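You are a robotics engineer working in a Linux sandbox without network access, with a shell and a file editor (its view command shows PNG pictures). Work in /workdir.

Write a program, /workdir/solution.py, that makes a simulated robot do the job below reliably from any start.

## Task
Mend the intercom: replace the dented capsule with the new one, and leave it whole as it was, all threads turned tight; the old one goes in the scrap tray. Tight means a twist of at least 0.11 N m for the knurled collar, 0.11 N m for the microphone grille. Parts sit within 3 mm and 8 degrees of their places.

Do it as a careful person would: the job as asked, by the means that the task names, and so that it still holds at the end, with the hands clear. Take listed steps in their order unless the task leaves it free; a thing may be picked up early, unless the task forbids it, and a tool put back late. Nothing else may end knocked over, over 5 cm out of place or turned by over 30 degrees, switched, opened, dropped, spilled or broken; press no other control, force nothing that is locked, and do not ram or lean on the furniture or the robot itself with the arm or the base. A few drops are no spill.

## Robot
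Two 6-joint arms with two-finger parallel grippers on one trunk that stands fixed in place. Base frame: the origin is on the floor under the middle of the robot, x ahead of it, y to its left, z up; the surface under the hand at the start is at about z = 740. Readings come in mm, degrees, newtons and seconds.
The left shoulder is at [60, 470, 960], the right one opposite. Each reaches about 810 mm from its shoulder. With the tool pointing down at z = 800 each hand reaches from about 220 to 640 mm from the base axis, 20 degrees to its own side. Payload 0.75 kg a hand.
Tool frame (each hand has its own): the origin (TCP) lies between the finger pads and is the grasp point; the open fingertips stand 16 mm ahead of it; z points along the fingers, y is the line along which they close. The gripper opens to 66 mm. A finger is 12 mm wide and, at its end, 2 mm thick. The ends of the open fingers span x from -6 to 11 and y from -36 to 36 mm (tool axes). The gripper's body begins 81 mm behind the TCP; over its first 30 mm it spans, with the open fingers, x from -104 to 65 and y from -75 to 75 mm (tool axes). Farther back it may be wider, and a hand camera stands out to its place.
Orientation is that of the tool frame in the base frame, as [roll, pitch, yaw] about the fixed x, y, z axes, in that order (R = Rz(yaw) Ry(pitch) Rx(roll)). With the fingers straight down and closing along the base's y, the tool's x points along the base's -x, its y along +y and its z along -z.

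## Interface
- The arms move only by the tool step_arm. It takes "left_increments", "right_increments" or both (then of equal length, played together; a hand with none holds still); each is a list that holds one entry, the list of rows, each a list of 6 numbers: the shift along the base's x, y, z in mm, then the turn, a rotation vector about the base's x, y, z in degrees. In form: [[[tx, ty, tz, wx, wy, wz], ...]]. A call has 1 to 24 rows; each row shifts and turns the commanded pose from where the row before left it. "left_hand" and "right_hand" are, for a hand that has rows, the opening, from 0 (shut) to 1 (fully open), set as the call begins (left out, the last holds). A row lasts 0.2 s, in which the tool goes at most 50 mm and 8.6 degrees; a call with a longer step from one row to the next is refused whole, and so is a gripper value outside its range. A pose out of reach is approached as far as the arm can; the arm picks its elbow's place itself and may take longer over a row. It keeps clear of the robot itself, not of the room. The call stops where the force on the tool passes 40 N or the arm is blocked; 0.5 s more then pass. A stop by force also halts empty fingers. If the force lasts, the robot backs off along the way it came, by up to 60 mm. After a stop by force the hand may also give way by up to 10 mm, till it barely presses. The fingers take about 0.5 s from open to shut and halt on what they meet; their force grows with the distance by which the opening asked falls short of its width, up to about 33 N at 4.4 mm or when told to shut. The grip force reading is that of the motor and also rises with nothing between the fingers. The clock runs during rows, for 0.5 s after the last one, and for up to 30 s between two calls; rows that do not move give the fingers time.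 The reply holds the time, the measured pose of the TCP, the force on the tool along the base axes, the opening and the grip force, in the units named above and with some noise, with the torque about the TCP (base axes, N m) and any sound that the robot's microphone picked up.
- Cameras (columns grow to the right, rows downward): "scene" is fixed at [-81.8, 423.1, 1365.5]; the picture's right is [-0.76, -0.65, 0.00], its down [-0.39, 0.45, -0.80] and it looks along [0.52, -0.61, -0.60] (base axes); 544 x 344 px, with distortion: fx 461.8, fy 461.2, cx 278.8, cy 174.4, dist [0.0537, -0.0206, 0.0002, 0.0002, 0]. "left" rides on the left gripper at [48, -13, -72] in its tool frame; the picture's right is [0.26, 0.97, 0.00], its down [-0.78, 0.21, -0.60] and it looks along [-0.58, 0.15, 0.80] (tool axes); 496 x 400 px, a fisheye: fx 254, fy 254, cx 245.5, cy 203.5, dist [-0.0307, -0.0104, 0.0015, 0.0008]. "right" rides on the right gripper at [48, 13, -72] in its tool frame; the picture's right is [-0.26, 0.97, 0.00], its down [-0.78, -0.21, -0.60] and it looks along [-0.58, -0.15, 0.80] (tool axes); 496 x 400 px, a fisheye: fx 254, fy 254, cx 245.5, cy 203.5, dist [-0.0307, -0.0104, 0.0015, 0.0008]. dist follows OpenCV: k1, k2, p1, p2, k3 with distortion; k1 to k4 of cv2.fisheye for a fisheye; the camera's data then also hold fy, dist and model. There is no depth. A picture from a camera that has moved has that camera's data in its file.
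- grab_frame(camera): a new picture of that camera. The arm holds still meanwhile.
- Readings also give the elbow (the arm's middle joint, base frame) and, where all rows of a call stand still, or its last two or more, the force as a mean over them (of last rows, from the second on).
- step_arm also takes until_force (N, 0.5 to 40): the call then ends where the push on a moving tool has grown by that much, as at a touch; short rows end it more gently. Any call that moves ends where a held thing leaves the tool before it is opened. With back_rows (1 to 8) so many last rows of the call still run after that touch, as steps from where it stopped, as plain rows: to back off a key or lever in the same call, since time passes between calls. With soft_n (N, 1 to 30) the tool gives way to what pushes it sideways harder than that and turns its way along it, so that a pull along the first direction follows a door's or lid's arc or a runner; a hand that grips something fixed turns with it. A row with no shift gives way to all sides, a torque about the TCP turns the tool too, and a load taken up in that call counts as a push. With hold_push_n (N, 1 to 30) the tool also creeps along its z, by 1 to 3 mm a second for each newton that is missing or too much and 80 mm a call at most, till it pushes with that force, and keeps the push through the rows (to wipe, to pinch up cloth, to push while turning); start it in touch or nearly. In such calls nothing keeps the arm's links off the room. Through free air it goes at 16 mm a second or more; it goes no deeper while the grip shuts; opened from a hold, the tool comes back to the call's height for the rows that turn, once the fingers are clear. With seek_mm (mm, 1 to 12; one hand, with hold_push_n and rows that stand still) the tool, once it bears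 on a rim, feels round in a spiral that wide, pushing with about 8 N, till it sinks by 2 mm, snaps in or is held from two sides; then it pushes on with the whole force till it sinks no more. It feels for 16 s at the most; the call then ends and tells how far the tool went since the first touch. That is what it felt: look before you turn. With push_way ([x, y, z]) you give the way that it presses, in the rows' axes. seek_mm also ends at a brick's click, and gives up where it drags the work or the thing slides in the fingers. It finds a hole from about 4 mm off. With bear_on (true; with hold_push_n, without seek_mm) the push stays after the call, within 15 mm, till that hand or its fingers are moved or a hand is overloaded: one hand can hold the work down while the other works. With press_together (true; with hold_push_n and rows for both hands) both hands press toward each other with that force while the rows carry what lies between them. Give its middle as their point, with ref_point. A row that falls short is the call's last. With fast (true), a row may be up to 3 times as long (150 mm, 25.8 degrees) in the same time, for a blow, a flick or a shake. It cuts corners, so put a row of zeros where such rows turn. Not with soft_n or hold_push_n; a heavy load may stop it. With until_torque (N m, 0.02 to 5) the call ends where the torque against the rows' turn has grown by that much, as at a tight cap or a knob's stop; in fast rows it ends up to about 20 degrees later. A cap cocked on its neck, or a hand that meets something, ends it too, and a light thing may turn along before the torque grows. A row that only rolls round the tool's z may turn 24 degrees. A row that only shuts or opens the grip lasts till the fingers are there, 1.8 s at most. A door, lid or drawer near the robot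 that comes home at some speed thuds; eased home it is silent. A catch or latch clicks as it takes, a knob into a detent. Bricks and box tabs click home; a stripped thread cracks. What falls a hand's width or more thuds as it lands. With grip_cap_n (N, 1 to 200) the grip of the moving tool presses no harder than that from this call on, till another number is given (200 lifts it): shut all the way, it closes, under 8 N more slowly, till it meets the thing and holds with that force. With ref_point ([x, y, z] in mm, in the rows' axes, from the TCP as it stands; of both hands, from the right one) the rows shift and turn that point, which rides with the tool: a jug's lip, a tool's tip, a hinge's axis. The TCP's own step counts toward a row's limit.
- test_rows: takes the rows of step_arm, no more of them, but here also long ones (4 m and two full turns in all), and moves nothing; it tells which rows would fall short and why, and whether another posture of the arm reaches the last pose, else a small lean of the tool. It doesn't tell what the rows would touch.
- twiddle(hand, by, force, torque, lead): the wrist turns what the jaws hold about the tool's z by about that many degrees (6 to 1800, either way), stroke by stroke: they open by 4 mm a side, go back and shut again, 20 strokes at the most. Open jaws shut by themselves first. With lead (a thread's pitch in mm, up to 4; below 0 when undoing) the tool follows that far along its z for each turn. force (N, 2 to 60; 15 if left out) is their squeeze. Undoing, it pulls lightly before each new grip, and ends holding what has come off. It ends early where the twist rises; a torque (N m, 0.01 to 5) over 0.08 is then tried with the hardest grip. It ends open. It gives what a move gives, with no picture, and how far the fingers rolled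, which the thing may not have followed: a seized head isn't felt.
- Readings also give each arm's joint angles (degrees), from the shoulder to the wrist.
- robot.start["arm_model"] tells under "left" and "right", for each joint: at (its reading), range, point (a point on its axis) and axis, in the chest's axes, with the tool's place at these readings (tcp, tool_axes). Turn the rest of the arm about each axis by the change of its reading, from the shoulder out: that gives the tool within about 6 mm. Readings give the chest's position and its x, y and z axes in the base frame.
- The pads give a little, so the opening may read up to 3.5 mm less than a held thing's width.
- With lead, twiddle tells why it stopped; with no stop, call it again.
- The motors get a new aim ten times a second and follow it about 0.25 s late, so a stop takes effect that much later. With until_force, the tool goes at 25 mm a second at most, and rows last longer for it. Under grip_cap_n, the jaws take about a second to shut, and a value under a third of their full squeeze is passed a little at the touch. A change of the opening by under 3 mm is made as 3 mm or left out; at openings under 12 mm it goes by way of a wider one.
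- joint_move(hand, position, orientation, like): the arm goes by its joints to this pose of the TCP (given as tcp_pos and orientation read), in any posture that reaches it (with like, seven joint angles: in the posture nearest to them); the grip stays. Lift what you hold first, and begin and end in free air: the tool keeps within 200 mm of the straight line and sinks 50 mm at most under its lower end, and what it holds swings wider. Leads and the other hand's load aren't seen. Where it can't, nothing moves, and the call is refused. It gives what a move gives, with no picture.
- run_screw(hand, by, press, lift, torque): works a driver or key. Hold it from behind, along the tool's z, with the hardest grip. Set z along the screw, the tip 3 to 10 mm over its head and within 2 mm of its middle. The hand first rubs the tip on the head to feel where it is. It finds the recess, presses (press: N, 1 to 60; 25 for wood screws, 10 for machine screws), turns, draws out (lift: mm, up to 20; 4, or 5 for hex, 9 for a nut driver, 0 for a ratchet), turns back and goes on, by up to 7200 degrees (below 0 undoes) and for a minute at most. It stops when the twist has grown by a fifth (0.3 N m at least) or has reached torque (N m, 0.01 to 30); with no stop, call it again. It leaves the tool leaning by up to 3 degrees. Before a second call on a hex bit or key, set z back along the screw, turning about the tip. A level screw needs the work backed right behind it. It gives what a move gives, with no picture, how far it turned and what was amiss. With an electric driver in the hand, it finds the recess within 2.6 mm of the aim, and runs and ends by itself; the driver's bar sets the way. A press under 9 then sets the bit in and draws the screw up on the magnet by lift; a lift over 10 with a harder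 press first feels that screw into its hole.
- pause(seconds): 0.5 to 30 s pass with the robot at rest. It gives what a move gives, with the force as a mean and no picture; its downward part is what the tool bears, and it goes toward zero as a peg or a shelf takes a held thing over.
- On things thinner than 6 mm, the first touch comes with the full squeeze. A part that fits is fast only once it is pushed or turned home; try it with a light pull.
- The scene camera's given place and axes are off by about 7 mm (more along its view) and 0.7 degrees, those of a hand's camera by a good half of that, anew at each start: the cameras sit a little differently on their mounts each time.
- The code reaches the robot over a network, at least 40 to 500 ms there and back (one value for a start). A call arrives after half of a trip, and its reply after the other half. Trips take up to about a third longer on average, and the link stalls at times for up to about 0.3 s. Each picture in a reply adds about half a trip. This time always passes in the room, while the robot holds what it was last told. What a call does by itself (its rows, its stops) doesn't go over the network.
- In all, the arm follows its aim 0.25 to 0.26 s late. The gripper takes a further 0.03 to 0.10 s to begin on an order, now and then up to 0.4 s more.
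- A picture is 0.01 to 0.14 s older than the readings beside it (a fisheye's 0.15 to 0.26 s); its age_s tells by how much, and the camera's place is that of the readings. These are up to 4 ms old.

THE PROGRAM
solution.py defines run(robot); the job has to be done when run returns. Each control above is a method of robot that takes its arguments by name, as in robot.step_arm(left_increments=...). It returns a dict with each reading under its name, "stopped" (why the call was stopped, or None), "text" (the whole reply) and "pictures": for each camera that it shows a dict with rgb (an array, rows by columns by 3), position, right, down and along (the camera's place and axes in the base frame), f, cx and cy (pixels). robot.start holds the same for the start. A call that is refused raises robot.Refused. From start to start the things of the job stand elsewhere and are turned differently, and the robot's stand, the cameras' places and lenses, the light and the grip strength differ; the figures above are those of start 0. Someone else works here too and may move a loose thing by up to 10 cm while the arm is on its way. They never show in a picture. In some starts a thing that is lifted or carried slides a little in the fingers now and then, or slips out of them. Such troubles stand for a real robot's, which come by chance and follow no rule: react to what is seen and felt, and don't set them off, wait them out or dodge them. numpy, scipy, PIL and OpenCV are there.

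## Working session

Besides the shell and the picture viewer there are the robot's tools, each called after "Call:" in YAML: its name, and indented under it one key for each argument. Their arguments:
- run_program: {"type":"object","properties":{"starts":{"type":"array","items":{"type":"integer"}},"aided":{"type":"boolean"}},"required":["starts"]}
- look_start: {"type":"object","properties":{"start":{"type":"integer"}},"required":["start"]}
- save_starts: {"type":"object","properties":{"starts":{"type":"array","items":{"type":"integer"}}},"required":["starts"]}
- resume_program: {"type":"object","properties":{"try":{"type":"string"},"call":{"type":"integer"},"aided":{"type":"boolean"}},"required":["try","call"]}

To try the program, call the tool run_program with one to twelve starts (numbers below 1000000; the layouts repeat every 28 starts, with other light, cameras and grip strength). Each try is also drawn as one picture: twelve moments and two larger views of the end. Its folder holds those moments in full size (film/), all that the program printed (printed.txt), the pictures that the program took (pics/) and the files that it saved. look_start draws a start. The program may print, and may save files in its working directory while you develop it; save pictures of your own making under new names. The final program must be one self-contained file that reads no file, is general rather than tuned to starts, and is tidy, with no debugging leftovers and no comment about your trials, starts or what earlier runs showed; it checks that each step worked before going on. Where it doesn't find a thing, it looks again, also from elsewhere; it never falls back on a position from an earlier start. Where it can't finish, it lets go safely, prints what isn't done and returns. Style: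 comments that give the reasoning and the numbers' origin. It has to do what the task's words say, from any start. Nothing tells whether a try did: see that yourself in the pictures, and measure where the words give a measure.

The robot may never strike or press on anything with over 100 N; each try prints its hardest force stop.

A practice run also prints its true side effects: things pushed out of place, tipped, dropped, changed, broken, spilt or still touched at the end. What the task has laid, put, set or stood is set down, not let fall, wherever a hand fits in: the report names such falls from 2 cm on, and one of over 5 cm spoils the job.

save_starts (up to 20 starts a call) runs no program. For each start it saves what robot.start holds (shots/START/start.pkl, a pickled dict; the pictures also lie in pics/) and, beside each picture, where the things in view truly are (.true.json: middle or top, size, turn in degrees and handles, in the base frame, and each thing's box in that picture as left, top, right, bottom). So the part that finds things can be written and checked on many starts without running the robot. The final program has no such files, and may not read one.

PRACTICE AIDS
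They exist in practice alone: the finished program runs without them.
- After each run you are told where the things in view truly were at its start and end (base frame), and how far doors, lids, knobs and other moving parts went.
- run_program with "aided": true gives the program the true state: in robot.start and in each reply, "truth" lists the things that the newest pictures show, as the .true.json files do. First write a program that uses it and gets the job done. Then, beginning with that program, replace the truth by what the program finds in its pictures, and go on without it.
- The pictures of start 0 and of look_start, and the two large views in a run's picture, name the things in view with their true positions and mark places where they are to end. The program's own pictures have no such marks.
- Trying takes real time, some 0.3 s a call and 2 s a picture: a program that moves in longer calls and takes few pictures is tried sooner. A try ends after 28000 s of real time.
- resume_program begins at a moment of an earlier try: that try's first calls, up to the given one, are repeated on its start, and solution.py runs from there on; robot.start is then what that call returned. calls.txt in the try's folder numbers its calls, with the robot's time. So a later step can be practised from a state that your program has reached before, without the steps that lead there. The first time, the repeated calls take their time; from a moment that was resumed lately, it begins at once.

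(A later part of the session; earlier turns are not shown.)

```bash
cd /workdir && cat dev/p60_job.py
```

```text
# ---------------------------------------------------------------- the job

TABLE = 740.        # the table's height as the task gives it; the microphone's foot then tells it better
WORK = 562.         # the farthest from the shoulder at which an upright tool can rise over the microphone
FAR = 700.          # the farthest at which a hand that leans by 30 degrees sets a thing in the tray
NECK = 50.          # the height at which the stand itself is taken
TRIES = 8           # of each step
TIGHT = 0.21        # N m over the running twist: 0.11 is asked, and the wrist's friction varies by 0.06


class Job(Hand):
    """The steps of the repair."""

    def __init__(self, robot):
        super().__init__(robot)
        self.views = self.home = None       # the survey's pictures; the microphone's own place and turn
        self.turned = {}                    # degrees by which each threaded part has been screwed on

    def survey(self):
        """Finds the microphone, measures the arm against it, and maps the table."""
        arm = self.arm
        self.idle.sync()
        self.idle.rest()
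        arm.wake()
        views, found, stack = [], [], BARE + [(GRILLE, GRILLE.seat)]
        # From 270 mm up, the first three pictures cover the table; the others are for a second try.
        for count, place in enumerate(((370, -400), (370, -170), (310, 10), (430, -250), (280, -250), (250, 0))):
            arm.go([*place, TABLE + 270], DOWN)
            views.append(arm.look())
            found += [body for body in find_mic(views[-1], stack, TABLE) if body.match > 0.7]
            if found and count >= 2:
                break
        else:
            raise Trouble('the microphone is nowhere to be seen')
        self.foot = max(found, key=lambda body: body.match).foot
        self.measure_arm()
        self.map_table(views)
        self.home = self.foot, self.button()

    def measure_arm(self):
        """Measures slack and lean. The microphone stands upright, so what lean it seems to have is the tool's."""
        arm = self.arm
        self.look_down(self.foot, 200)
        arm.measure_slack()
        for height, radius in ((200, 35), (160, 8), (150, 3)):
            view = self.look_down(self.foot, height)
            seen = self.see(view, self.mic(), radius, 3.)
            fix, p = swing(seen.axis, UP), view.tool[1]
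            arm.tilt = turn(UP * arm.bearing(p)).T @ turn_of(fix @ arm.lean(p))
            self.foot = p + fix @ (seen.foot - p)

    def map_table(self, views):
        """Places the survey pictures anew, now that the lean is known, and finds the flat things."""
        arm, errors, weights = self.arm, [], []
        views = [arm.placed(view) for view in views]
        # The bearing at which they show the microphone tells how far the tool is turned about the vertical.
        for view in views:
            seen, p = search(view, self.mic(), 25, tilt=1), view.tool[1]
            if seen.match > 0.6:
                errors.append(wrap(heading(self.foot - p) - heading(view.on_plane(view.project(seen.foot), self.foot) - p)))
                weights.append(norm(flat(self.foot - p)) ** 2)
        arm.tilt = turn_of(turn(UP * np.dot(errors, weights) / (sum(weights) + 60 ** 2)) @ turn(arm.tilt))
        self.views = [arm.placed(view) for view in views]
        self.table = Table(self.views, self.foot)
        self.tray = find_slab(self.views, 'red', (120, 90), self.table.z + 12)[1:]

    def button(self):
        """The bearing of the stand's button, which tells how the stand is turned."""
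        for yaw in (0, 120, -120):
            view = self.look_down(self.foot, 160, yaw)
            bearing = button_bearing(view, self.see_mic(view, 15).foot)
            if bearing is not None:
                return bearing
        raise Trouble('the button of the microphone is not to be seen')

    def find_new(self):
        """The new capsule is on its green board or beside it. It gets righted before anything is opened."""
        if NEW not in self.loose and not self.held:
            self.locate(NEW, find_slab(self.views, 'green', (80, 80), self.table.z + 8)[1])
        self.stand_up(NEW)

    # ------------------------------------------------------------ at the microphone

    def close_on_mic(self, height, x, R, backs):
        return self.close_in(self.mic(), height, x, R, lambda view, _, radius: self.see_mic(view, radius), backs)

    def drag(self, goal, degrees=0.):
        """Slides and turns the closed microphone, held by its neck: that is too low to tip it, and loosens nothing."""
        arm = self.arm
        far = max(self.foot, goal, key=lambda p: norm(p - arm.shoulder))
        poses = [(lean, pose(arm.bearing(far), -lean)) for lean in range(0, 41, 5)]
        _, R = self.choose([(lean, (far + NECK * UP - PAD * R[:, 2], R)) for lean, R in poses], OPEN, STAND)
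        arm.grip(OPEN)
        self.close_on_mic(NECK + 0., 3, R, (110, 70, 35, 0))
        self.touched = True
        arm.grip(0, 6)
        arm.grip(0)
        arm.go(arm.p + flat(goal - self.foot), turn(UP * np.clip(degrees, -90, 90)) @ arm.R, pace=3, spin=4, learn=0.)
        self.foot = flat(goal) + UP * self.foot[2]
        arm.relax()
        arm.grip(OPEN)
        arm.go(arm.p - 100 * arm.R[:, 2], pace=8)
        self.see_mic(self.look_down(self.foot, 170), 20)

    def draw_near(self):
        """Brings a microphone that stands too far out within reach; it is put back in the end."""
        for _ in range(3):
            out = flat(self.foot - self.arm.shoulder)
            if norm(out) < WORK:
                return
            self.drag(self.foot - unit(out) * (norm(out) - WORK + 12))
        raise Trouble('the microphone stays out of reach')

    def put_back(self):
        for _ in range(4):
            turned = wrap(self.home[1] - self.button())
            if norm(flat(self.home[0] - self.foot)) < 15 and abs(turned) < 12:
                return
            self.drag(self.home[0], turned)
        raise Trouble('the microphone does not stay where it stood')

    def grasp(self, part, roll=0., near=False, up=0.):
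        """Takes hold of a part on the stand, up mm over its seat, with the last joint at this angle."""
        arm = self.arm
        arm.grip(part.opening)
        if near:
            arm.roll(roll - arm.q[5])
        mic = self.close_on_mic(part.seat + up + part.grip, part.x, pose(arm.bearing(self.foot) - roll),
                                (0,) if near else (max(50, part.height - part.grip + 30), 12, 0))
        stack = [(OLD, 0), (RING, RING.seat - OLD.seat)] if part is OLD else part
        self.touched = True
        self.shut(part, Body(stack, mic.at(part.seat + up)))

    def lift_off(self):
        """Lifts the held part clear if it is free.

        Friction in the joints hides the microphone's weight, so the picture has to tell whether
        the hand has risen from the stand or taken it along.
        """
        arm, start, foot, on = self.arm, self.arm.p, self.foot, self.on
        arm.go(start + 11 * UP, pace=2, learn=0.)
        for degrees in (-12, 12):       # a twist frees what only binds by friction
            arm.rock(degrees * UP, arm.aim[0] + arm.aim[1] @ self.held.foot)
        self.check_grip()
        self.on = [part for part in on if part not in dict(self.held.stack)]
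        view = arm.look()
        others = [self.held.moved(*view.tool)]
        seen = max((search(view, self.mic().moved(np.eye(3), share * (arm.p - start)), 3, tilt=2, others=others)
                    for share in (0, 0.5, 1)), key=lambda body: body.support)
        self.note = arm.p[2] - start[2], seen.foot[2] - foot[2], seen.support
        if (arm.p - start)[2] - (seen.foot - foot)[2] < 3.5:
            self.on = on
            arm.go(start, pace=2, learn=0.)
            return False
        arm.go(flat(start) + UP * (foot[2] + self.mic().height + 12 + self.held.foot[2]), pace=5)
        view = arm.look()
        self.check_held(view)
        self.see_mic(view, 4)
        return True

    def unscrew(self, part):
        """Turns it off in strokes. The threads have two turns, so a lift is tried from the third stroke on."""
        arm = self.arm
        for stroke in range(8):
            self.grasp(part, ROLL, stroke > 0)
            if stroke == 0:
                # The stand alone holds only about 0.2 N m on the mat; pressing on it adds to that.
                start = arm.p, arm.R_read
                for load in (10, 18, 26):
                    arm.push(-load, start)
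                    arm.roll(-60)
                    if self.twist(4) > -0.14:
                        break
                arm.push(0, start)
            arm.roll(-ROLL - arm.q[5])
            if stroke >= 2 and self.lift_off():
                return
            self.let_go(0)
        raise Trouble(f'the {part.name} does not come off')

    def pull(self):
        """Works the old capsule loose by rocking it under a pull. A pull alone would lift the whole microphone."""
        arm = self.arm
        self.grasp(OLD)
        start = arm.p, arm.R_read
        for force, size in ((4, 2), (4, 3), (7, 3), (7, 4), (7, 5)):
            arm.push(force, start)
            axis, pivot, now = arm.R[:, 0], arm.aim[0] - 26 * UP, 0
            for goal in (size, -size) * 3:
                if 'pop' not in arm.heard:
                    arm.rock(axis * (goal - now), pivot)
                    now = goal
            arm.rock(axis * -now, pivot)
            if 'pop' in arm.heard:
                break
        if not self.lift_off():
            raise Trouble('the dented capsule does not come out')

    def take_off(self, part):
        """The ring comes off on the old capsule, where it keeps its shape and is easy to take again."""
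        if part in self.on:
            if part is OLD:
                self.pull()
            elif part is FILTER:
                self.grasp(part)
                if not self.lift_off():
                    raise Trouble('the pop filter does not come off')
            else:
                self.unscrew(part)
        if self.held:
            self.set_down()

    def lower_on(self, part, aside):
        """Centres the held part over the stand by sight, but for `aside`, and lowers it; tells if it got to its place."""
        arm, top = self.arm, self.mic().height

        def over(height):
            return self.foot + aside + UP * height - R @ self.held.foot

        for gap in (25, 10, 3, 3):
            R = pose(arm.bearing(self.foot), -self.held_lean())
            if gap > 20:
                self.travel(over(top + gap), R)
            else:
                arm.settle(over(top + gap), R, 1.2 if gap > 5 else 0.5, self.held.foot)
            view = arm.look()
            self.check_held(view)
            self.see_mic(view, 22 if gap > 20 else 3)
        self.touched = True
        # The tool strays by 2 mm or more on a long way down, so it is centred again just over the close fit.
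        if part.entry < top - 2 and self.work_down(over(part.entry + 3), R):
            arm.settle(over(part.entry + 3), R, 0.5, self.held.foot)
        # Heights at a touch are good to about 1 mm.
        return self.work_down(over(part.seat + part.thread + 1.8), R, 4.3 if part.shut else 8)

    def work_down(self, p, R, beyond=0.):
        """Lowers the held part to a place, and on till it touches, by so many mm at most; tells if it got there.

        Where it catches on a rim, it is stirred under a light push, each time in a wider circle.
        """
        arm = self.arm
        for radius in (0.5, 2.5, 4, None):
            touched = arm.feel(p - UP * beyond, R, 2.)
            self.note = 'short', arm.p[2] - p[2] + 1.8
            if touched and radius and arm.p[2] > p[2]:
                arm.push(-5, (p, arm.lean(p).T @ R))
                arm.stir(radius)
                self.note = 'stirred', arm.p[2] - p[2] + 1.8
            self.check_grip()
            if not touched or arm.p[2] < p[2]:
                return True
        return False

    def press_home(self):
        """Presses harder step by step till the capsule snaps in. The robot itself stops at 40 N."""
        arm = self.arm
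        # Pads that hold its 26 mm flange, not its 20 mm body, would meet the socket before it is home.
        if self.held and (arm.width > 22.5 or self.tries):
            self.let_go(0)
        if not self.held:
            self.grasp(NEW, up=2)
        start = arm.p, arm.R_read
        for force in range(10, 43, 4):
            if arm.push(-force, start) or 'snap' in arm.heard:
                break
        arm.relax()
        # Without the sound, a light pull has to tell.
        if 'snap' not in arm.heard and self.lift_off():
            raise Trouble('the new capsule does not snap in')

    def put_on(self, part):
        """Sets a part on the stand and looks whether it sits in its place."""
        arm = self.arm
        if part not in self.on:
            if part is RING and self.holding is not RING and RING not in self.loose:
                self.stand_up(OLD)
                self.pick(RING, OLD)
            else:
                self.fetch(part)
            # Where sight is off by a little, it is so each time: later tries aim 1 mm to each side.
            for aside in (0 * X, 0 * X, X, Y, -X, -Y):
                if self.lower_on(part, aside):
                    break
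                arm.go(flat(arm.p) + UP * (self.foot[2] + self.mic().height + 12 + self.held.foot[2]), pace=5, learn=0.)
            else:
                raise Trouble(f'the {part.name} does not go on')
            self.on.append(part)
        if part is NEW:
            self.press_home()
        for _ in range(3):
            if self.held:
                self.let_go()
            up = self.seat_gap(part)
            if part is RING or up < part.thread + 3:       # the collar takes the ring along to its seat
                return
            self.grasp(part, up=up)
            arm.feel(arm.p - UP * (up + 3), arm.R)
        raise Trouble(f'the {part.name} does not sit in its place')

    def seat_gap(self, part):
        view = self.look_down(self.foot, self.mic().height + 30)
        self.see_mic(view, 6)
        up = self.sitting(view, part)
        if up is None:
            self.on.remove(part)
            self.loose[part] = self.on_table(Body(part, self.foot))
            raise Lost(part)
        return up

    def twist(self, count):
        """The torque against tightening, as a mean: one reading has a noise of 0.025 N m."""
        readings = [self.arm.torque[2]]
        for _ in range(count - 1):
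            self.arm.send([self.arm.aim])
            readings.append(self.arm.torque[2])
        return float(np.mean(readings))

    def tighten(self, part):
        """Screws it down in steps, reading the twist after each.

        Once it is seated, the twist rises over 20 to 40 degrees, and then the thread is at its end.
        """
        arm, running, firm = self.arm, [], 0
        for stroke in range(7):
            self.grasp(part, -ROLL, stroke > 0)
            arm.push(-14)       # keeps the stand from turning along below 0.4 N m
            step = 15.
            while arm.q[5] < ROLL:
                arm.roll(step)
                self.turned[part] += step
                self.check_grip()
                base = np.clip(np.median(running or [0.05]), 0, 0.08)
                twist = self.twist(1)
                if twist > base + 0.08:
                    twist = self.twist(6)
                else:
                    running.append(twist)
                # If the stand slides after all, the twist stays level; 0.16 N m is then enough.
                firm = firm + step if twist > base + 0.16 else 0
                if twist > base + TIGHT or firm > 35:
                    self.let_go()
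                    return
                step = float(np.clip((base + TIGHT - twist) / 0.012, 4, 15))
            self.let_go(0)
        raise Trouble(f'the {part.name} does not get tight')

    def screw_on(self, part):
        """A thread that gets tight in under half of its two turns has gone on cocked."""
        if part not in self.on or part not in self.turned:
            self.turned[part] = 0.
        self.put_on(part)
        self.tighten(part)
        if self.turned[part] < 360:
            self.take_off(part)
            raise Trouble(f'the {part.name} went on cocked')
        self.seat_gap(part)

    # ------------------------------------------------------------ the scrap tray

    def reaching(self, arm, spot, most):
        """Ways to set the held part on a spot, as (cost, pose), with the hand leaning out by so much at most."""
        turns = [(off, lean) for off in (-60, -30, -15, 0, 15, 30, 60) for lean in range(0, most + 1, 10)]
        return [(lean + abs(off) / 5, (self.resting_at(spot, R), R))
                for off, lean in turns for R in [pose(arm.bearing(spot) + off, -lean)]]

    def over_tray(self):
        """A pose that sets the held capsule on the tray's floor, which is 4 mm thick."""
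        middle, yaw = self.tray
        return self.choose([(cost + 1.5 * norm([x, y]), way) for x in (-20, 0, 20) for y in (-10, 0, 10)
                            for cost, way in self.reaching(self.arm, middle + turn(UP * yaw) @ [x, y, -8], 40)], OLD.opening)

    def pass_on(self):
        """Sets the old capsule down where the other hand has room for it, and goes on with that one."""
        arm, options = self.arm, []
        if self.held or norm(flat(self.loose[OLD].middle - self.idle.shoulder)) > WORK:
            if not self.held:
                self.stand_up(OLD)
                self.pick(OLD, wanted=-15)      # then it is near enough upright with the hand leaning by 0 to 30 degrees
            spots = self.spots(30, FAR - 20)
            for spot in spots[np.argsort(np.linalg.norm(spots - self.idle.shoulder, axis=1))][:150:3]:
                taking = min(cost + self.crowding(*way, OLD.opening, arm=self.idle) for cost, way in self.reaching(self.idle, spot, 30))
                options += [(cost + taking + 3 * angle(way[1] @ self.held.axis, UP), way) for cost, way in self.reaching(arm, spot, 30)]
            self.lower_at(*self.choose(options, OLD.opening), 14)
            self.loose[OLD] = self.on_table(self.let_go())
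        self.clear()
        arm.rest()
        self.arm, self.idle = self.idle, arm
        self.arm.wake()
        self.measure_arm()
        self.review(OLD)

    def see_tray(self, view):
        share, *tray = find_slab([view], 'red', (120, 90), self.table.z + 12)
        self.note = 'tray', share, tray[0] - self.tray[0]
        if share > 0.4:     # it scores about 0.9 in plain view, the button or a drawing under 0.2
            self.tray = tray
        return share > 0.4

    def in_tray(self, point):
        return bool((np.abs((point - self.tray[0]) @ turn(UP * self.tray[1]))[:2] < (55, 40)).all())

    def scrap(self):
        if norm(flat(self.tray[0] - self.arm.shoulder)) > max(FAR, norm(flat(self.tray[0] - self.idle.shoulder))):
            self.pass_on()
        if not any(self.see_tray(self.look_down(self.tray[0] + [x, y, 0], 220))
                   for x, y in ((0, 0), (0, -120), (0, 120), (-120, 0))):
            raise Trouble('the scrap tray is nowhere to be seen')
        if not self.held:
            if self.in_tray(self.loose[OLD].middle):
                return
            self.pick(OLD)
        # A leaning tool is read differently, so the tray is measured once more from that pose.
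        p, R = self.over_tray()
        self.travel(p - 70 * R[:, 2] + 30 * UP, R)
        if not self.see_tray(self.arm.look()):
            raise Trouble('the scrap tray is not where it was')
        self.lower_at(*self.over_tray(), 16)
        self.loose[OLD] = self.let_go(60)
        found = find(self.arm.look(), OLD, self.table.z + 4, self.in_tray)
        self.note = 'scrapped', *[x for b in found[:1] for x in (b.middle, b.match)]
        if not found or found[0].match < MATCH:
            raise Trouble('the dented capsule is not to be seen in the tray')

    # ------------------------------------------------------------ the whole

    def steps(self):
        return ([('survey the table', self.survey), ('find the new capsule', self.find_new),
                 ('bring the microphone within reach', self.draw_near)]
                + [(f'take off the {part.name}', partial(self.take_off, part)) for part in (GRILLE, FILTER, COLLAR, OLD)]
                + [(f'put on the {part.name}', partial(self.screw_on if part.thread else self.put_on, part))
                   for part in (NEW, RING, COLLAR, FILTER, GRILLE)]
                + [('leave the microphone in its place', self.put_back), ('scrap the dented capsule', self.scrap)])

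    def clear(self):
        """Lets go of what is fast on the stand, and lifts the hand over everything."""
        arm = self.arm
        arm.sag, arm.slack = arm.usual
        arm.relax()
        if self.holding in self.on:
            self.let_go(0)
        elif self.held:
            with suppress(Lost):
                self.check_held(arm.look())
        if not self.held and arm.width < 35:
            arm.grip(45)
        self.rise(6, learn=0.)

    def find_again(self):
        """Finds the microphone; if someone else has moved it, its new place is the one to leave it in."""
        for offset in ((0, 0), (0, -110), (0, 110), (-110, 0), (110, 0)):
            view = self.look_down(self.foot + [*offset, 0], 210)
            found = [body for body in find_mic(view, self.mic().stack, self.table.z) if body.match > 0.6]
            if found:
                foot, self.foot = self.foot, max(found, key=lambda body: body.match).foot
                if norm(self.foot - foot) > 20 and not self.touched:
                    self.home = self.foot, self.button()
                return
        raise Trouble('the microphone is nowhere to be seen')

    def take_stock(self):
        """After a mishap, looks where everything is."""
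        self.clear()
        self.arm.sync()
        self.find_again()
        if self.held:
            return
        view = self.look_down(self.foot, 140, 60 * (self.tries % 3 - 1))
        self.see_mic(view, 15)
        for part in list(self.loose):
            if any(part in layer for layer in STACKING[len(self.on):][:1]) and self.sitting(view, part) is not None:
                self.on += [shape for shape, _ in self.loose.pop(part).stack]
                continue
            self.review(part)

    def attempt(self, step):
        """Each step starts from whatever state it finds, so it can be tried again after a mishap."""
        for self.tries in range(TRIES):
            try:
                if self.tries and self.table:
                    self.take_stock()
                return step()
            except (Trouble, self.arm.robot.Refused) as trouble:
                if self.tries == TRIES - 1:
                    raise
                print(f'Trying again, since {trouble}.')

    def withdraw(self):
        """Sets down what is still held, and leaves the hand over everything."""
        self.clear()
        if self.held:
            self.set_down()
            self.clear()


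def run(robot):
    job = Job(robot)
    steps = job.steps()
    try:
        while steps:
            job.attempt(steps[0][1])
            del steps[0]
        print('The intercom is mended.')
    except (Trouble, robot.Refused) as trouble:
        print(f'Giving up, since {trouble}. Not done: {"; ".join(name for name, _ in steps)}.')
    try:
        if job.table:
            job.attempt(job.withdraw)
    except (Trouble, robot.Refused) as trouble:
        print(f'The hand could not be withdrawn, since {trouble}.')
```

```bash
cd /workdir && cat dev/p50_hand.py
```

```text
# ---------------------------------------------------------------- handling things

PAD = 11.       # the pads take a part this far ahead of the TCP, 5 mm from their tips
NEAR = 300.     # nearer than this to the trunk's axis, a leaning hand would meet the robot itself
SWEEP = 120.    # the radius that the gripper's body sweeps as it rolls
MATCH = 0.46    # a fit on the right thing scores over 0.55, one on something else under 0.45
SURE = 0.53     # so much is asked where the thing may well not be there
LEANS = (-60, 36)       # beyond these, the gripper's body meets the table before the fingers do
BODY = np.array([(x, y, z) for x in np.linspace(-104, 65, 8) for y in np.linspace(-75, 75, 7) for z in (-81, -111)]
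                + [(x, y, z) for x in (-45, 0, 45) for y in (-45, 0, 45) for z in (-140, -170, -200)]
                + [(x, y, -66) for x in (35, 60) for y in (-26, 0, 26)])       # the gripper, the wrist and the camera


def pose(yaw, lean=0.):
    """Tool axes with the fingers closing level. With lean > 0, the hand lies toward yaw with its camera on top."""
    return turn(UP * yaw) @ turn(Y * lean) @ DOWN


class Hand:
    """The working hand among the things on the table; it takes them, carries them and sets them down."""

    def __init__(self, robot):
        self.arm, self.idle = Arm(robot, 'right'), Arm(robot, 'left')
        self.on = [OLD, RING, COLLAR, FILTER, GRILLE]       # the parts on the stand
        self.loose = {}                                     # the others, each as it was last seen
        self.held = None                                    # the body in the fingers, in tool axes
        self.foot = self.table = self.tray = None           # the stand's foot, and what the survey finds
        self.touched = False                                # whether the hand may have moved the stand unseen
        self.tries, self.dice = 0, np.random.default_rng(0)     # failed tries of this step; they vary the next

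    @property
    def holding(self):
        return self.held.stack[0][0] if self.held else None

    def mic(self):
        return Body(BARE + [(part, part.seat) for part in self.on], self.foot)

    def bodies(self, but=None):
        return [body for part, body in self.loose.items() if part is not but]

    def on_table(self, body):
        return body.moved(np.eye(3), UP * (self.table.z - body.lowest()))

    # ------------------------------------------------------------ planning

    def crowding(self, p, R, opening, target=None, arm=None):
        """A cost for the hand coming near the table, the leaflet or a thing, or the arm being stretched."""
        fingers = np.array([(x, side * min(opening / 2 + out, 75), z) for side in (-1, 1) for x, out, z in
                            ((10, 3, 16), (-3, 3, 14), (15, 17, -20), (-10, 17, -20), (-22, 28, -40), (30, 30, -45))])
        columns = [(b.middle, norm([b.radius, b.height / 2 * norm(b.axis[:2])]), 2 * b.middle[2] - b.lowest())
                   for b in self.bodies(target)]
        if target is not STAND:
            columns += [(self.foot, 25, self.foot[2] + self.mic().height), (self.foot, 56, self.foot[2] + 11)]
        wrist, shoulder = p - TOOL * R[:, 2], (arm or self.arm).shoulder
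        # The hand comes and goes over 50 mm, upward or back along the tool.
        cost = 5 * max(max(norm(wrist + way - shoulder) for way in (0 * UP, 50 * UP, -50 * R[:, 2])) - REACH, 0) ** 2
        cost += max(NEAR - 40 - norm(flat(wrist)), 0) ** 2
        forearm = wrist + np.arange(0, 250, 25)[:, None] * unit(shoulder - wrist) - 30 * UP
        # The wanted gaps cover the error of a place seen from afar (about 10 mm) and of the tool's lean.
        for points, wanted in ((fingers @ R.T + p, 10), (forearm, 20), (BODY @ R.T + p, 25)):
            gaps = [self.table.off_leaflet(points)]
            gaps += [np.maximum(np.linalg.norm(flat(points - at), axis=1) - r, points[:, 2] - top) for at, r, top in columns]
            cost += sum(max(wanted - gap.min(), 0) ** 2 for gap in gaps)
            columns.append((self.tray[0], 75, self.table.z + 12))       # only the fingers may go into the tray
        floor = self.table.z + 8 * ~self.table.at(self.table.free, points)      # the board is 8 mm thick
        return cost + max((floor + 14 - points[:, 2]).max(), 0) ** 2

    def choose(self, options, opening, target=None):
        """Takes options as (cost, pose, poses that are to follow); gives the pose of the best that has room and is in reach."""
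        ranked = []
        for cost, *poses in options:
            crowding = [self.crowding(p, R, opening, target) for p, R in poses]
            if max(crowding) < 400:     # that leaves the gripper's body a gap of 5 mm
                ranked.append((cost + sum(crowding) + 20 * self.tries * self.dice.random(), poses))
        for _, poses in sorted(ranked, key=lambda option: option[0])[:300]:
            if all(self.arm.reaches(p, R) for p, R in poses):
                return poses[0]
        raise Trouble('there is no room for the hand')

    def yaws(self, p):
        """All yaws, each with a small cost for leaving the one in which the lean was measured."""
        return [(abs(off) / 15, self.arm.bearing(p) + off) for off in range(-150, 151, 15)]

    def spots(self, room, reach=530.):
        """Free places on the mat within this reach, nearest to the microphone first."""
        points = GRID[::3, ::3][self.table.room[::3, ::3] > room] + UP * self.table.z
        away = lambda p: np.linalg.norm(flat(points - p), axis=1)
        good = ((away(self.arm.shoulder) > 330) & (away(self.arm.shoulder) < reach) & (away(0 * UP) > NEAR)
                & (away(self.foot) > 75 + room) & (away(self.tray[0]) > 80 + room)
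                & (self.table.off_leaflet(points) > 30 + room) & (self.table.off_leaflet(points + 190 * UP) > SWEEP))
        for body in self.bodies():
            good &= away(body.middle) > 45 + room
        return points[good][np.argsort(away(self.foot)[good])]

    def resting_at(self, spot, R):
        """The TCP at which the held part, with the tool turned so, rests on a spot."""
        hanging = self.held.moved(R, 0 * UP)
        return spot - flat(hanging.middle) - UP * hanging.lowest()

    # ------------------------------------------------------------ moving and looking

    def safe_height(self):
        """At this height of the TCP, fingers and load pass 15 mm over the tallest thing."""
        hang = max(norm(self.held.foot), norm(self.held.at(self.held.height))) if self.held else 0
        return self.foot[2] + self.mic().height + 15 + max(hang, 25)

    def detour(self, start, goal):
        """The waypoints, none or one, that take the gripper round the leaflet's corner on the shoulder's side."""
        def gap(*points):
            return min(self.table.off_leaflet(np.linspace(a, b, 20) + 81 * UP).min() for a, b in zip(points, points[1:]))

        wanted = min(SWEEP, gap(start, start), gap(goal, goal)) - 5
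        if gap(start, goal) > wanted:
            return []
        inward = unit(flat(self.arm.shoulder - (start + goal) / 2))
        vias = [np.maximum(start + share * (goal - start) + out * inward, [NEAR - 40, -np.inf, 0])
                for out in range(20, 200, 20) for share in (0.5, 0.3, 0.7)]
        return [max(vias, key=lambda via: min(gap(start, via, goal), wanted))]

    def rise(self, pace=35., **options):
        if self.arm.p[2] < self.safe_height() - 3:
            self.arm.go(self.arm.drawn_in(flat(self.arm.p) + UP * self.safe_height(), self.arm.R), pace=pace, **options)

    def travel(self, p, R):
        """Goes up, across and down."""
        arm = self.arm
        if norm(flat(p - arm.p)) > 25 or angle(R[:, 2], arm.R[:, 2]) > 10:
            self.rise()
            over = arm.drawn_in(flat(p) + UP * max(self.safe_height(), p[2]), R)
            for via in self.detour(arm.p, over) if self.table else []:
                arm.go(via, pose(arm.bearing(via) - arm.q[5]))
            arm.go(over, R)
        elif angle(R[:, 0], arm.R[:, 0]) > 10:
            arm.go(flat(arm.p) + UP * max(arm.p[2], p[2]), R)
        arm.go(p, R, pace=20)

    def look_down(self, p, height, yaw=0., ahead=-15.):
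        """A picture of a place, so far ahead of the fingers, or from as near as the arm and the leaflet allow."""
        R, back = pose(self.arm.bearing(p) + yaw), unit(flat(self.arm.shoulder - p))
        p = flat(p) + ahead * R[:, 0] + UP * (self.foot[2] + height)
        for _ in range(60):
            if norm(p + UP * TOOL - self.arm.shoulder) < REACH - 10 and (
                    self.table is None or self.table.off_leaflet(np.r_[BODY, [16 * UP]] @ R.T + p).min() > 30):
                break
            p = p + 5 * back
        self.travel(np.maximum(p, [NEAR - 40, -np.inf, 0]), R)
        return self.arm.look()

    def see(self, view, body, radius, tilt=0.5):
        """The body as this picture shows it, within radius mm of where it should be."""
        others = [self.held.moved(*view.tool)] if self.held else []
        # Heights are read right to 4 mm with the tool upright, and to 16 mm with it leaning far.
        depth = min(radius, 4 + 14 * norm(view.tool[0][:2, 2]))
        seen = fit(view, search(view, body, radius, depth, tilt=tilt, others=others), tilt=tilt, others=others)
        # A short search can't stray to another thing, and from close by little of the paint may be in sight.
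        if seen.match < MATCH - 0.08 * (radius < 7) and seen.support < 0.9:
            raise Lost(body.stack[0][0])
        return seen

    def see_mic(self, view, radius):
        """Updates the stand's place. The work is at its top, so any error of lean is left to its foot."""
        seen = self.see(view, self.mic(), radius, 2.)
        self.foot, self.touched = seen.at(seen.height - 10) - UP * (seen.height - 10), False
        return self.mic()

    def sitting(self, view, part):
        """How far over its seat a part sits on the stand; None if it is not there."""
        rest = [Body(BARE + [(other, other.seat) for other in self.on if other is not part], self.foot)]
        seen = max((fit(view, Body(part, self.foot + UP * height), (0.3, 0.3, 3), 0.5, rest, (3, 2, 1.5))
                    for height in range(part.seat, part.entry + 4, 2)), key=lambda body: body.match)
        self.note = 'sit', part.name, seen.foot - self.foot - UP * part.seat, seen.support, seen.match
        # The sum is over 1.1 for a part that is there, and under 0.95 on what lies beneath it.
        return seen.foot[2] - self.foot[2] - part.seat if seen.support + seen.match > 1.02 else None

    def inspect(self, stack, place):
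        """The body that lies at this place, if it is one of this kind. Its pose shows best from near by and aslant."""
        # The hand stands back to the side on which it has most room.
        def room(yaw):
            p = flat(place) + 50 * pose(self.arm.bearing(place) + yaw)[:, 0]
            return min(p[0] - NEAR, 0) + min(norm(flat(p - self.foot)) - 170, 0) - abs(yaw) / 10

        for yaw in sorted(range(-120, 121, 60), key=room)[:2:-1]:
            near = norm(flat(place - self.foot)) < 190
            view = self.look_down(place, max(110, near * (self.mic().height + 15)), yaw, 50)
            found = find(view, stack, self.table.z, lambda p: norm(flat(p - place)) < 50, [self.mic()], self.perch(place))
            for body in found:
                if body.match > SURE and self.table.off_leaflet(body.middle) > body.radius - 15:
                    return body

    def perch(self, place):
        """How high over the mat a thing may lie here: the stand's foot, the board and the tray raise it."""
        return 6. if self.table.at(self.table.room, place) > 15 and norm(flat(place - self.foot)) > 70 else 20.

    def locate(self, part, near):
        """Looks for a loose part round a place, and then farther out."""
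        stack, tried = self.loose[part].stack if part in self.loose else part, []

        def allowed(p):
            return (self.table.at(self.table.mat, p) and self.table.off_leaflet(p) > -5 and norm(flat(p - self.foot)) > 35
                    and all(norm(flat(p - body.middle)) > body.radius + 8 for body in self.bodies(part) + tried))

        self.arm.grip(OPEN)
        for offset in ((0, 0), (100, 0), (-100, 0), (0, -150), (0, 150), (-120, -150), (-120, 150), (0, -300), (0, 300)):
            view = self.look_down(near + turn(UP * self.arm.bearing(near))[:, :2] @ offset, 165)
            for body in find(view, stack, self.table.z, allowed, [self.mic()], 20.):
                if body.match > MATCH and allowed(body.middle):
                    tried.append(body)
                    seen = self.inspect(stack, body.middle)
                    if seen:
                        self.loose[part] = seen
                        return
        raise Trouble(f'the {part.name} is nowhere to be seen')

    # ------------------------------------------------------------ taking and letting go

    def close_in(self, body, grip, x, R, see, backs=(50, 12, 0)):
        """Brings the open fingers round a body, looking at it from these distances on the way."""
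        for count, back in enumerate(backs + backs[-1:] * 2):
            goal = body.at(grip) - R @ [x, 0, PAD + back]
            if back > 30 and count == 0:
                self.travel(goal, R)
            elif count < len(backs) or norm((goal - self.arm.p) * [1, 1, 0.6]) > (1.6 if back else 0.8):
                self.arm.settle(goal, R, within=1.2 if back else 0.6)
            else:
                break
            body = see(self.arm.look(), body, 22 if back > 30 else 4)
        return body

    def shut(self, part, body):
        """Shuts the fingers on a body, softly first so as not to knock it over."""
        arm = self.arm
        held = body.moved(arm.R.T, -arm.R.T @ arm.p)
        for _ in range(5):      # under a light squeeze the fingers may take longer than the call
            width = arm.width
            arm.grip(part.shut, min(part.force, 6))
            if arm.width < 2 * body.radius + 1 and (not part.shut or arm.width > width - 1):
                break
        arm.grip(part.shut, part.force)
        # The pads bring it to the middle between them.
        self.held, arm.heard = Body(held.stack, held.foot * [1, 0, 1], held.axis * [1, 0, 1]), ''
        self.check_grip()

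    def check_grip(self):
        """Every part is over 19 mm thick, and the opening reads 3.5 mm low at most.

        The robot's word that a thing has left the tool is not relied on: it says so too when foam yields.
        """
        if self.arm.width < 14:
            raise Lost(self.forget())

    def forget(self):
        """Books the held part as lost, somewhere under the hand."""
        part, where = self.holding, self.held.moved(self.arm.R, self.arm.p)
        self.held = None
        if part not in self.on:
            self.loose[part] = self.on_table(Body(where.stack, where.foot))
        return part

    def check_held(self, view):
        """Measures where the part sits in the fingers, in which it may have slid, or swung about the pads."""
        self.check_grip()
        part, view = self.holding, copy(view)
        # The work is done in tool axes, stretched so that a squashed part is round again.
        squash = np.array([1, min((self.arm.width + 0.7) / (2 * part.radius), 1) if part.shut else 1, 1])
        view.R, view.t = squash[:, None] * self.arm.mount.R, self.arm.mount.t / squash

        def best(swings, radius, tilt):
            guesses = [self.held.moved(E, PAD * UP - E @ (PAD * UP)) for E in (turn(Y * a) for a in swings)]
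            return max((search(view, guess, radius, 0, (4, 0.3, 4), (0.1, tilt, 0.1), plane=Y) for guess in guesses),
                       key=lambda body: body.support + body.match)

        seen, swung, axis = best([0], 2, 0.1), best([-24, -12, 0, 12, 24], 9, 5), self.held.axis
        self.note = seen, swung, self.held
        # A free fit of the lean is only good to 2 degrees, so it must be clearly better, and clearly different.
        if swung.support > seen.support + 0.12:
            if angle(swung.axis, axis) > 4:
                seen, axis = swung, swung.axis
            else:
                seen = fit(view, Body(seen.stack, swung.middle - axis * seen.height / 2, axis), (4, 0.3, 4), 0.1, (), (2, 1.5))
        if seen.match > MATCH - 0.1:
            self.held = Body(seen.stack, seen.foot * [1, 0, 1], axis * [1, 0, 1])
        elif painted(view, self.held.coat(view)) < 0.1 and part.shut:      # these fingers don't close on the loss
            raise Lost(self.forget())

    def held_lean(self):
        """By how much the held part leans when the tool is upright, counted as in pose."""
        return float(np.degrees(np.arctan2(-self.held.axis[0], -self.held.axis[2])))

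    def let_go(self, back=45.):
        arm, where = self.arm, self.held.moved(self.arm.R, self.arm.p)
        arm.relax()
        arm.grip(self.holding.opening)
        self.held = None
        if back:
            arm.go(arm.p - back * arm.R[:, 2], pace=8)
        return where

    def pick(self, part, carrier=None, wanted=0.):
        """Takes a loose part from the table, or from the carrier that it sits on, with the hand leaning as wanted.

        One that does not stand upright is taken with the hand leaning toward its top, as far as
        there is room, so that it can be set down more upright.
        """
        owner = carrier or part
        body = self.loose[owner]
        grip = dict(body.stack)[part] + part.grip
        tipped = angle(body.axis, UP)
        if tipped < 30:
            body = Body(body.stack, body.foot)
            ways = [(cost + 20 * abs(lean - wanted), pose(yaw, lean))
                    for cost, yaw in self.yaws(body.foot) for lean in (0, -15, -30, -45)]
        elif tipped > 150:
            ways = [(cost + 100 * (lean < 1), pose(yaw, lean))
                    for cost, yaw in self.yaws(body.foot) for lean in (LEANS[1], 0, -20, -40)]
        else:
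            # To reach farther, the hand may also lean round the part's axis, till the lower finger nears the table.
            most = np.degrees(np.arcsin(max(body.radius - 9, 0) / (part.opening / 2 + 3)))
            ways = [(100 * (flip or tipped - lean + LEANS[0] > part.slant - 4) + abs(lean - LEANS[1] * (not flip)) + 5 * abs(side),
                     turn(side * unit(flat(body.axis))) @ pose(heading(body.axis) + 180 * flip, lean))
                    for flip in (False, True) for lean in range(LEANS[1], -45, -9) for side in (0, most, -most)]
        _, R = self.choose([(cost, (body.at(grip) - R @ [part.x, 0, PAD], R)) for cost, R in ways], part.opening, owner)
        self.arm.grip(part.opening)
        tilt = 0.2 if tipped < 30 and R[2, 2] < -0.99 else 3.
        # Where fingertips or gripper come within 5 mm of the table, the last of the way is felt.
        felt, x = tilt > 1 or grip < 8, part.x if tilt < 1 else 1.
        body = self.close_in(body, grip, x, R, partial(self.see, tilt=tilt), (50, 22, 10) if felt else (50, 12, 0))
        if felt and self.arm.feel(body.at(grip) - R @ [x, 0, PAD], R):
            self.arm.relax()
        if carrier:
            self.loose[carrier], body = Body(carrier, body.foot), Body(part, body.at(grip - part.grip), body.axis)
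        else:
            del self.loose[part]
        self.shut(part, body)
        self.arm.go(self.arm.p + 30 * UP, pace=3 if carrier else 8)
        self.check_held(self.arm.look())

    def settings(self, tipped, slant):
        """Options to let the held part go within slant degrees of being so far tipped; lying, it must be fit to be righted."""
        part, wanted, options = self.holding, wrap(tipped - self.held_lean()), []
        easy = abs(wanted) < 20 and not tipped
        leans = {float(np.clip(wanted, LEANS[0] + spare, LEANS[1])) for spare in (1, 4, 7, 10)}
        for rank, spot in enumerate(self.spots(40)[:120:4] if easy else self.spots(40, 560)[::8]):
            for cost, yaw in self.yaws(spot)[::2]:
                for lean in [lean for lean in sorted(leans) if abs(lean - wanted) < slant]:
                    R = pose(yaw, lean)
                    poses = [(self.resting_at(spot, R), R)]
                    if tipped:
                        laid = self.held.moved(R, poses[0][0])
                        R = pose(heading(laid.axis) if abs(tipped) < 180 else yaw, LEANS[1])
                        poses.append((laid.at(part.grip) - R @ [part.x, 0, PAD], R))
                    # A lying part may roll a little, so it is best where it has room.
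                    cost_of_spot = 2 * rank if easy else max(80 - self.table.at(self.table.room, spot), 0)
                    options.append((cost + cost_of_spot + 100 * ((lean - wanted) / slant) ** 2, *poses))
        return options

    def set_down(self):
        """Sets the held part on a free place: upright, or else on its side, or else on its head."""
        part = self.holding
        side = angle(resting(self.held.stack, 0)[-1].axis, UP)
        for tipped, slant in ((0, part.slant), (side, 20), (-side, 20), (180, part.slant)):
            with suppress(Trouble):
                p, R = self.choose(self.settings(tipped, slant), part.opening)
                break
        else:
            raise Trouble(f'there is no room to set the {part.name} down')
        self.lower_at(p, R, 8 if R[2, 2] < -0.94 and not tipped else 16)
        self.loose[part] = self.on_table(self.let_go())

    def lower_at(self, p, R, doubt):
        """Lowers the held part till it touches, within doubt mm of the TCP's being at p."""
        self.travel(p + UP * (doubt + 15), R)
        before = self.held.moved(R, p).lowest()
        self.check_held(self.arm.look())
        p = p + UP * (before - self.held.moved(R, p).lowest())
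        self.arm.settle(p + UP * doubt, R, within=1.5)
        self.arm.feel(p - UP * (3 if self.holding.shut else doubt), R)

    def stand_up(self, part):
        """Ends with the part standing upright on the table."""
        for _ in range(6):
            if not self.held:
                if angle(self.loose[part].axis, UP) < 30:
                    return
                self.pick(part)
            self.set_down()
            self.review(part)
        raise Trouble(f'the {part.name} does not stay upright')

    def review(self, part):
        """Looks how a loose part lies, and searches for it if it is gone."""
        body = self.loose[part]
        self.arm.grip(OPEN)
        seen = self.inspect(body.stack, body.middle)
        if not seen:
            self.locate(part, body.middle)
        elif abs(body.axis[2]) < 0.5 and seen.axis @ body.axis < -0.7:
            # Lying, its two ends may look alike; it has not turned over since it was laid.
            self.loose[part] = Body(seen.stack, seen.at(seen.height), -seen.axis)
        else:
            self.loose[part] = seen

    def fetch(self, part):
        """Ends with the part in the fingers, upright and in line with the tool."""
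        for _ in range(5):
            if not self.held:
                self.pick(part)
            if abs(self.held_lean()) < 6:
                return
            self.stand_up(part)
        raise Trouble(f'the {part.name} could not be taken upright')
```

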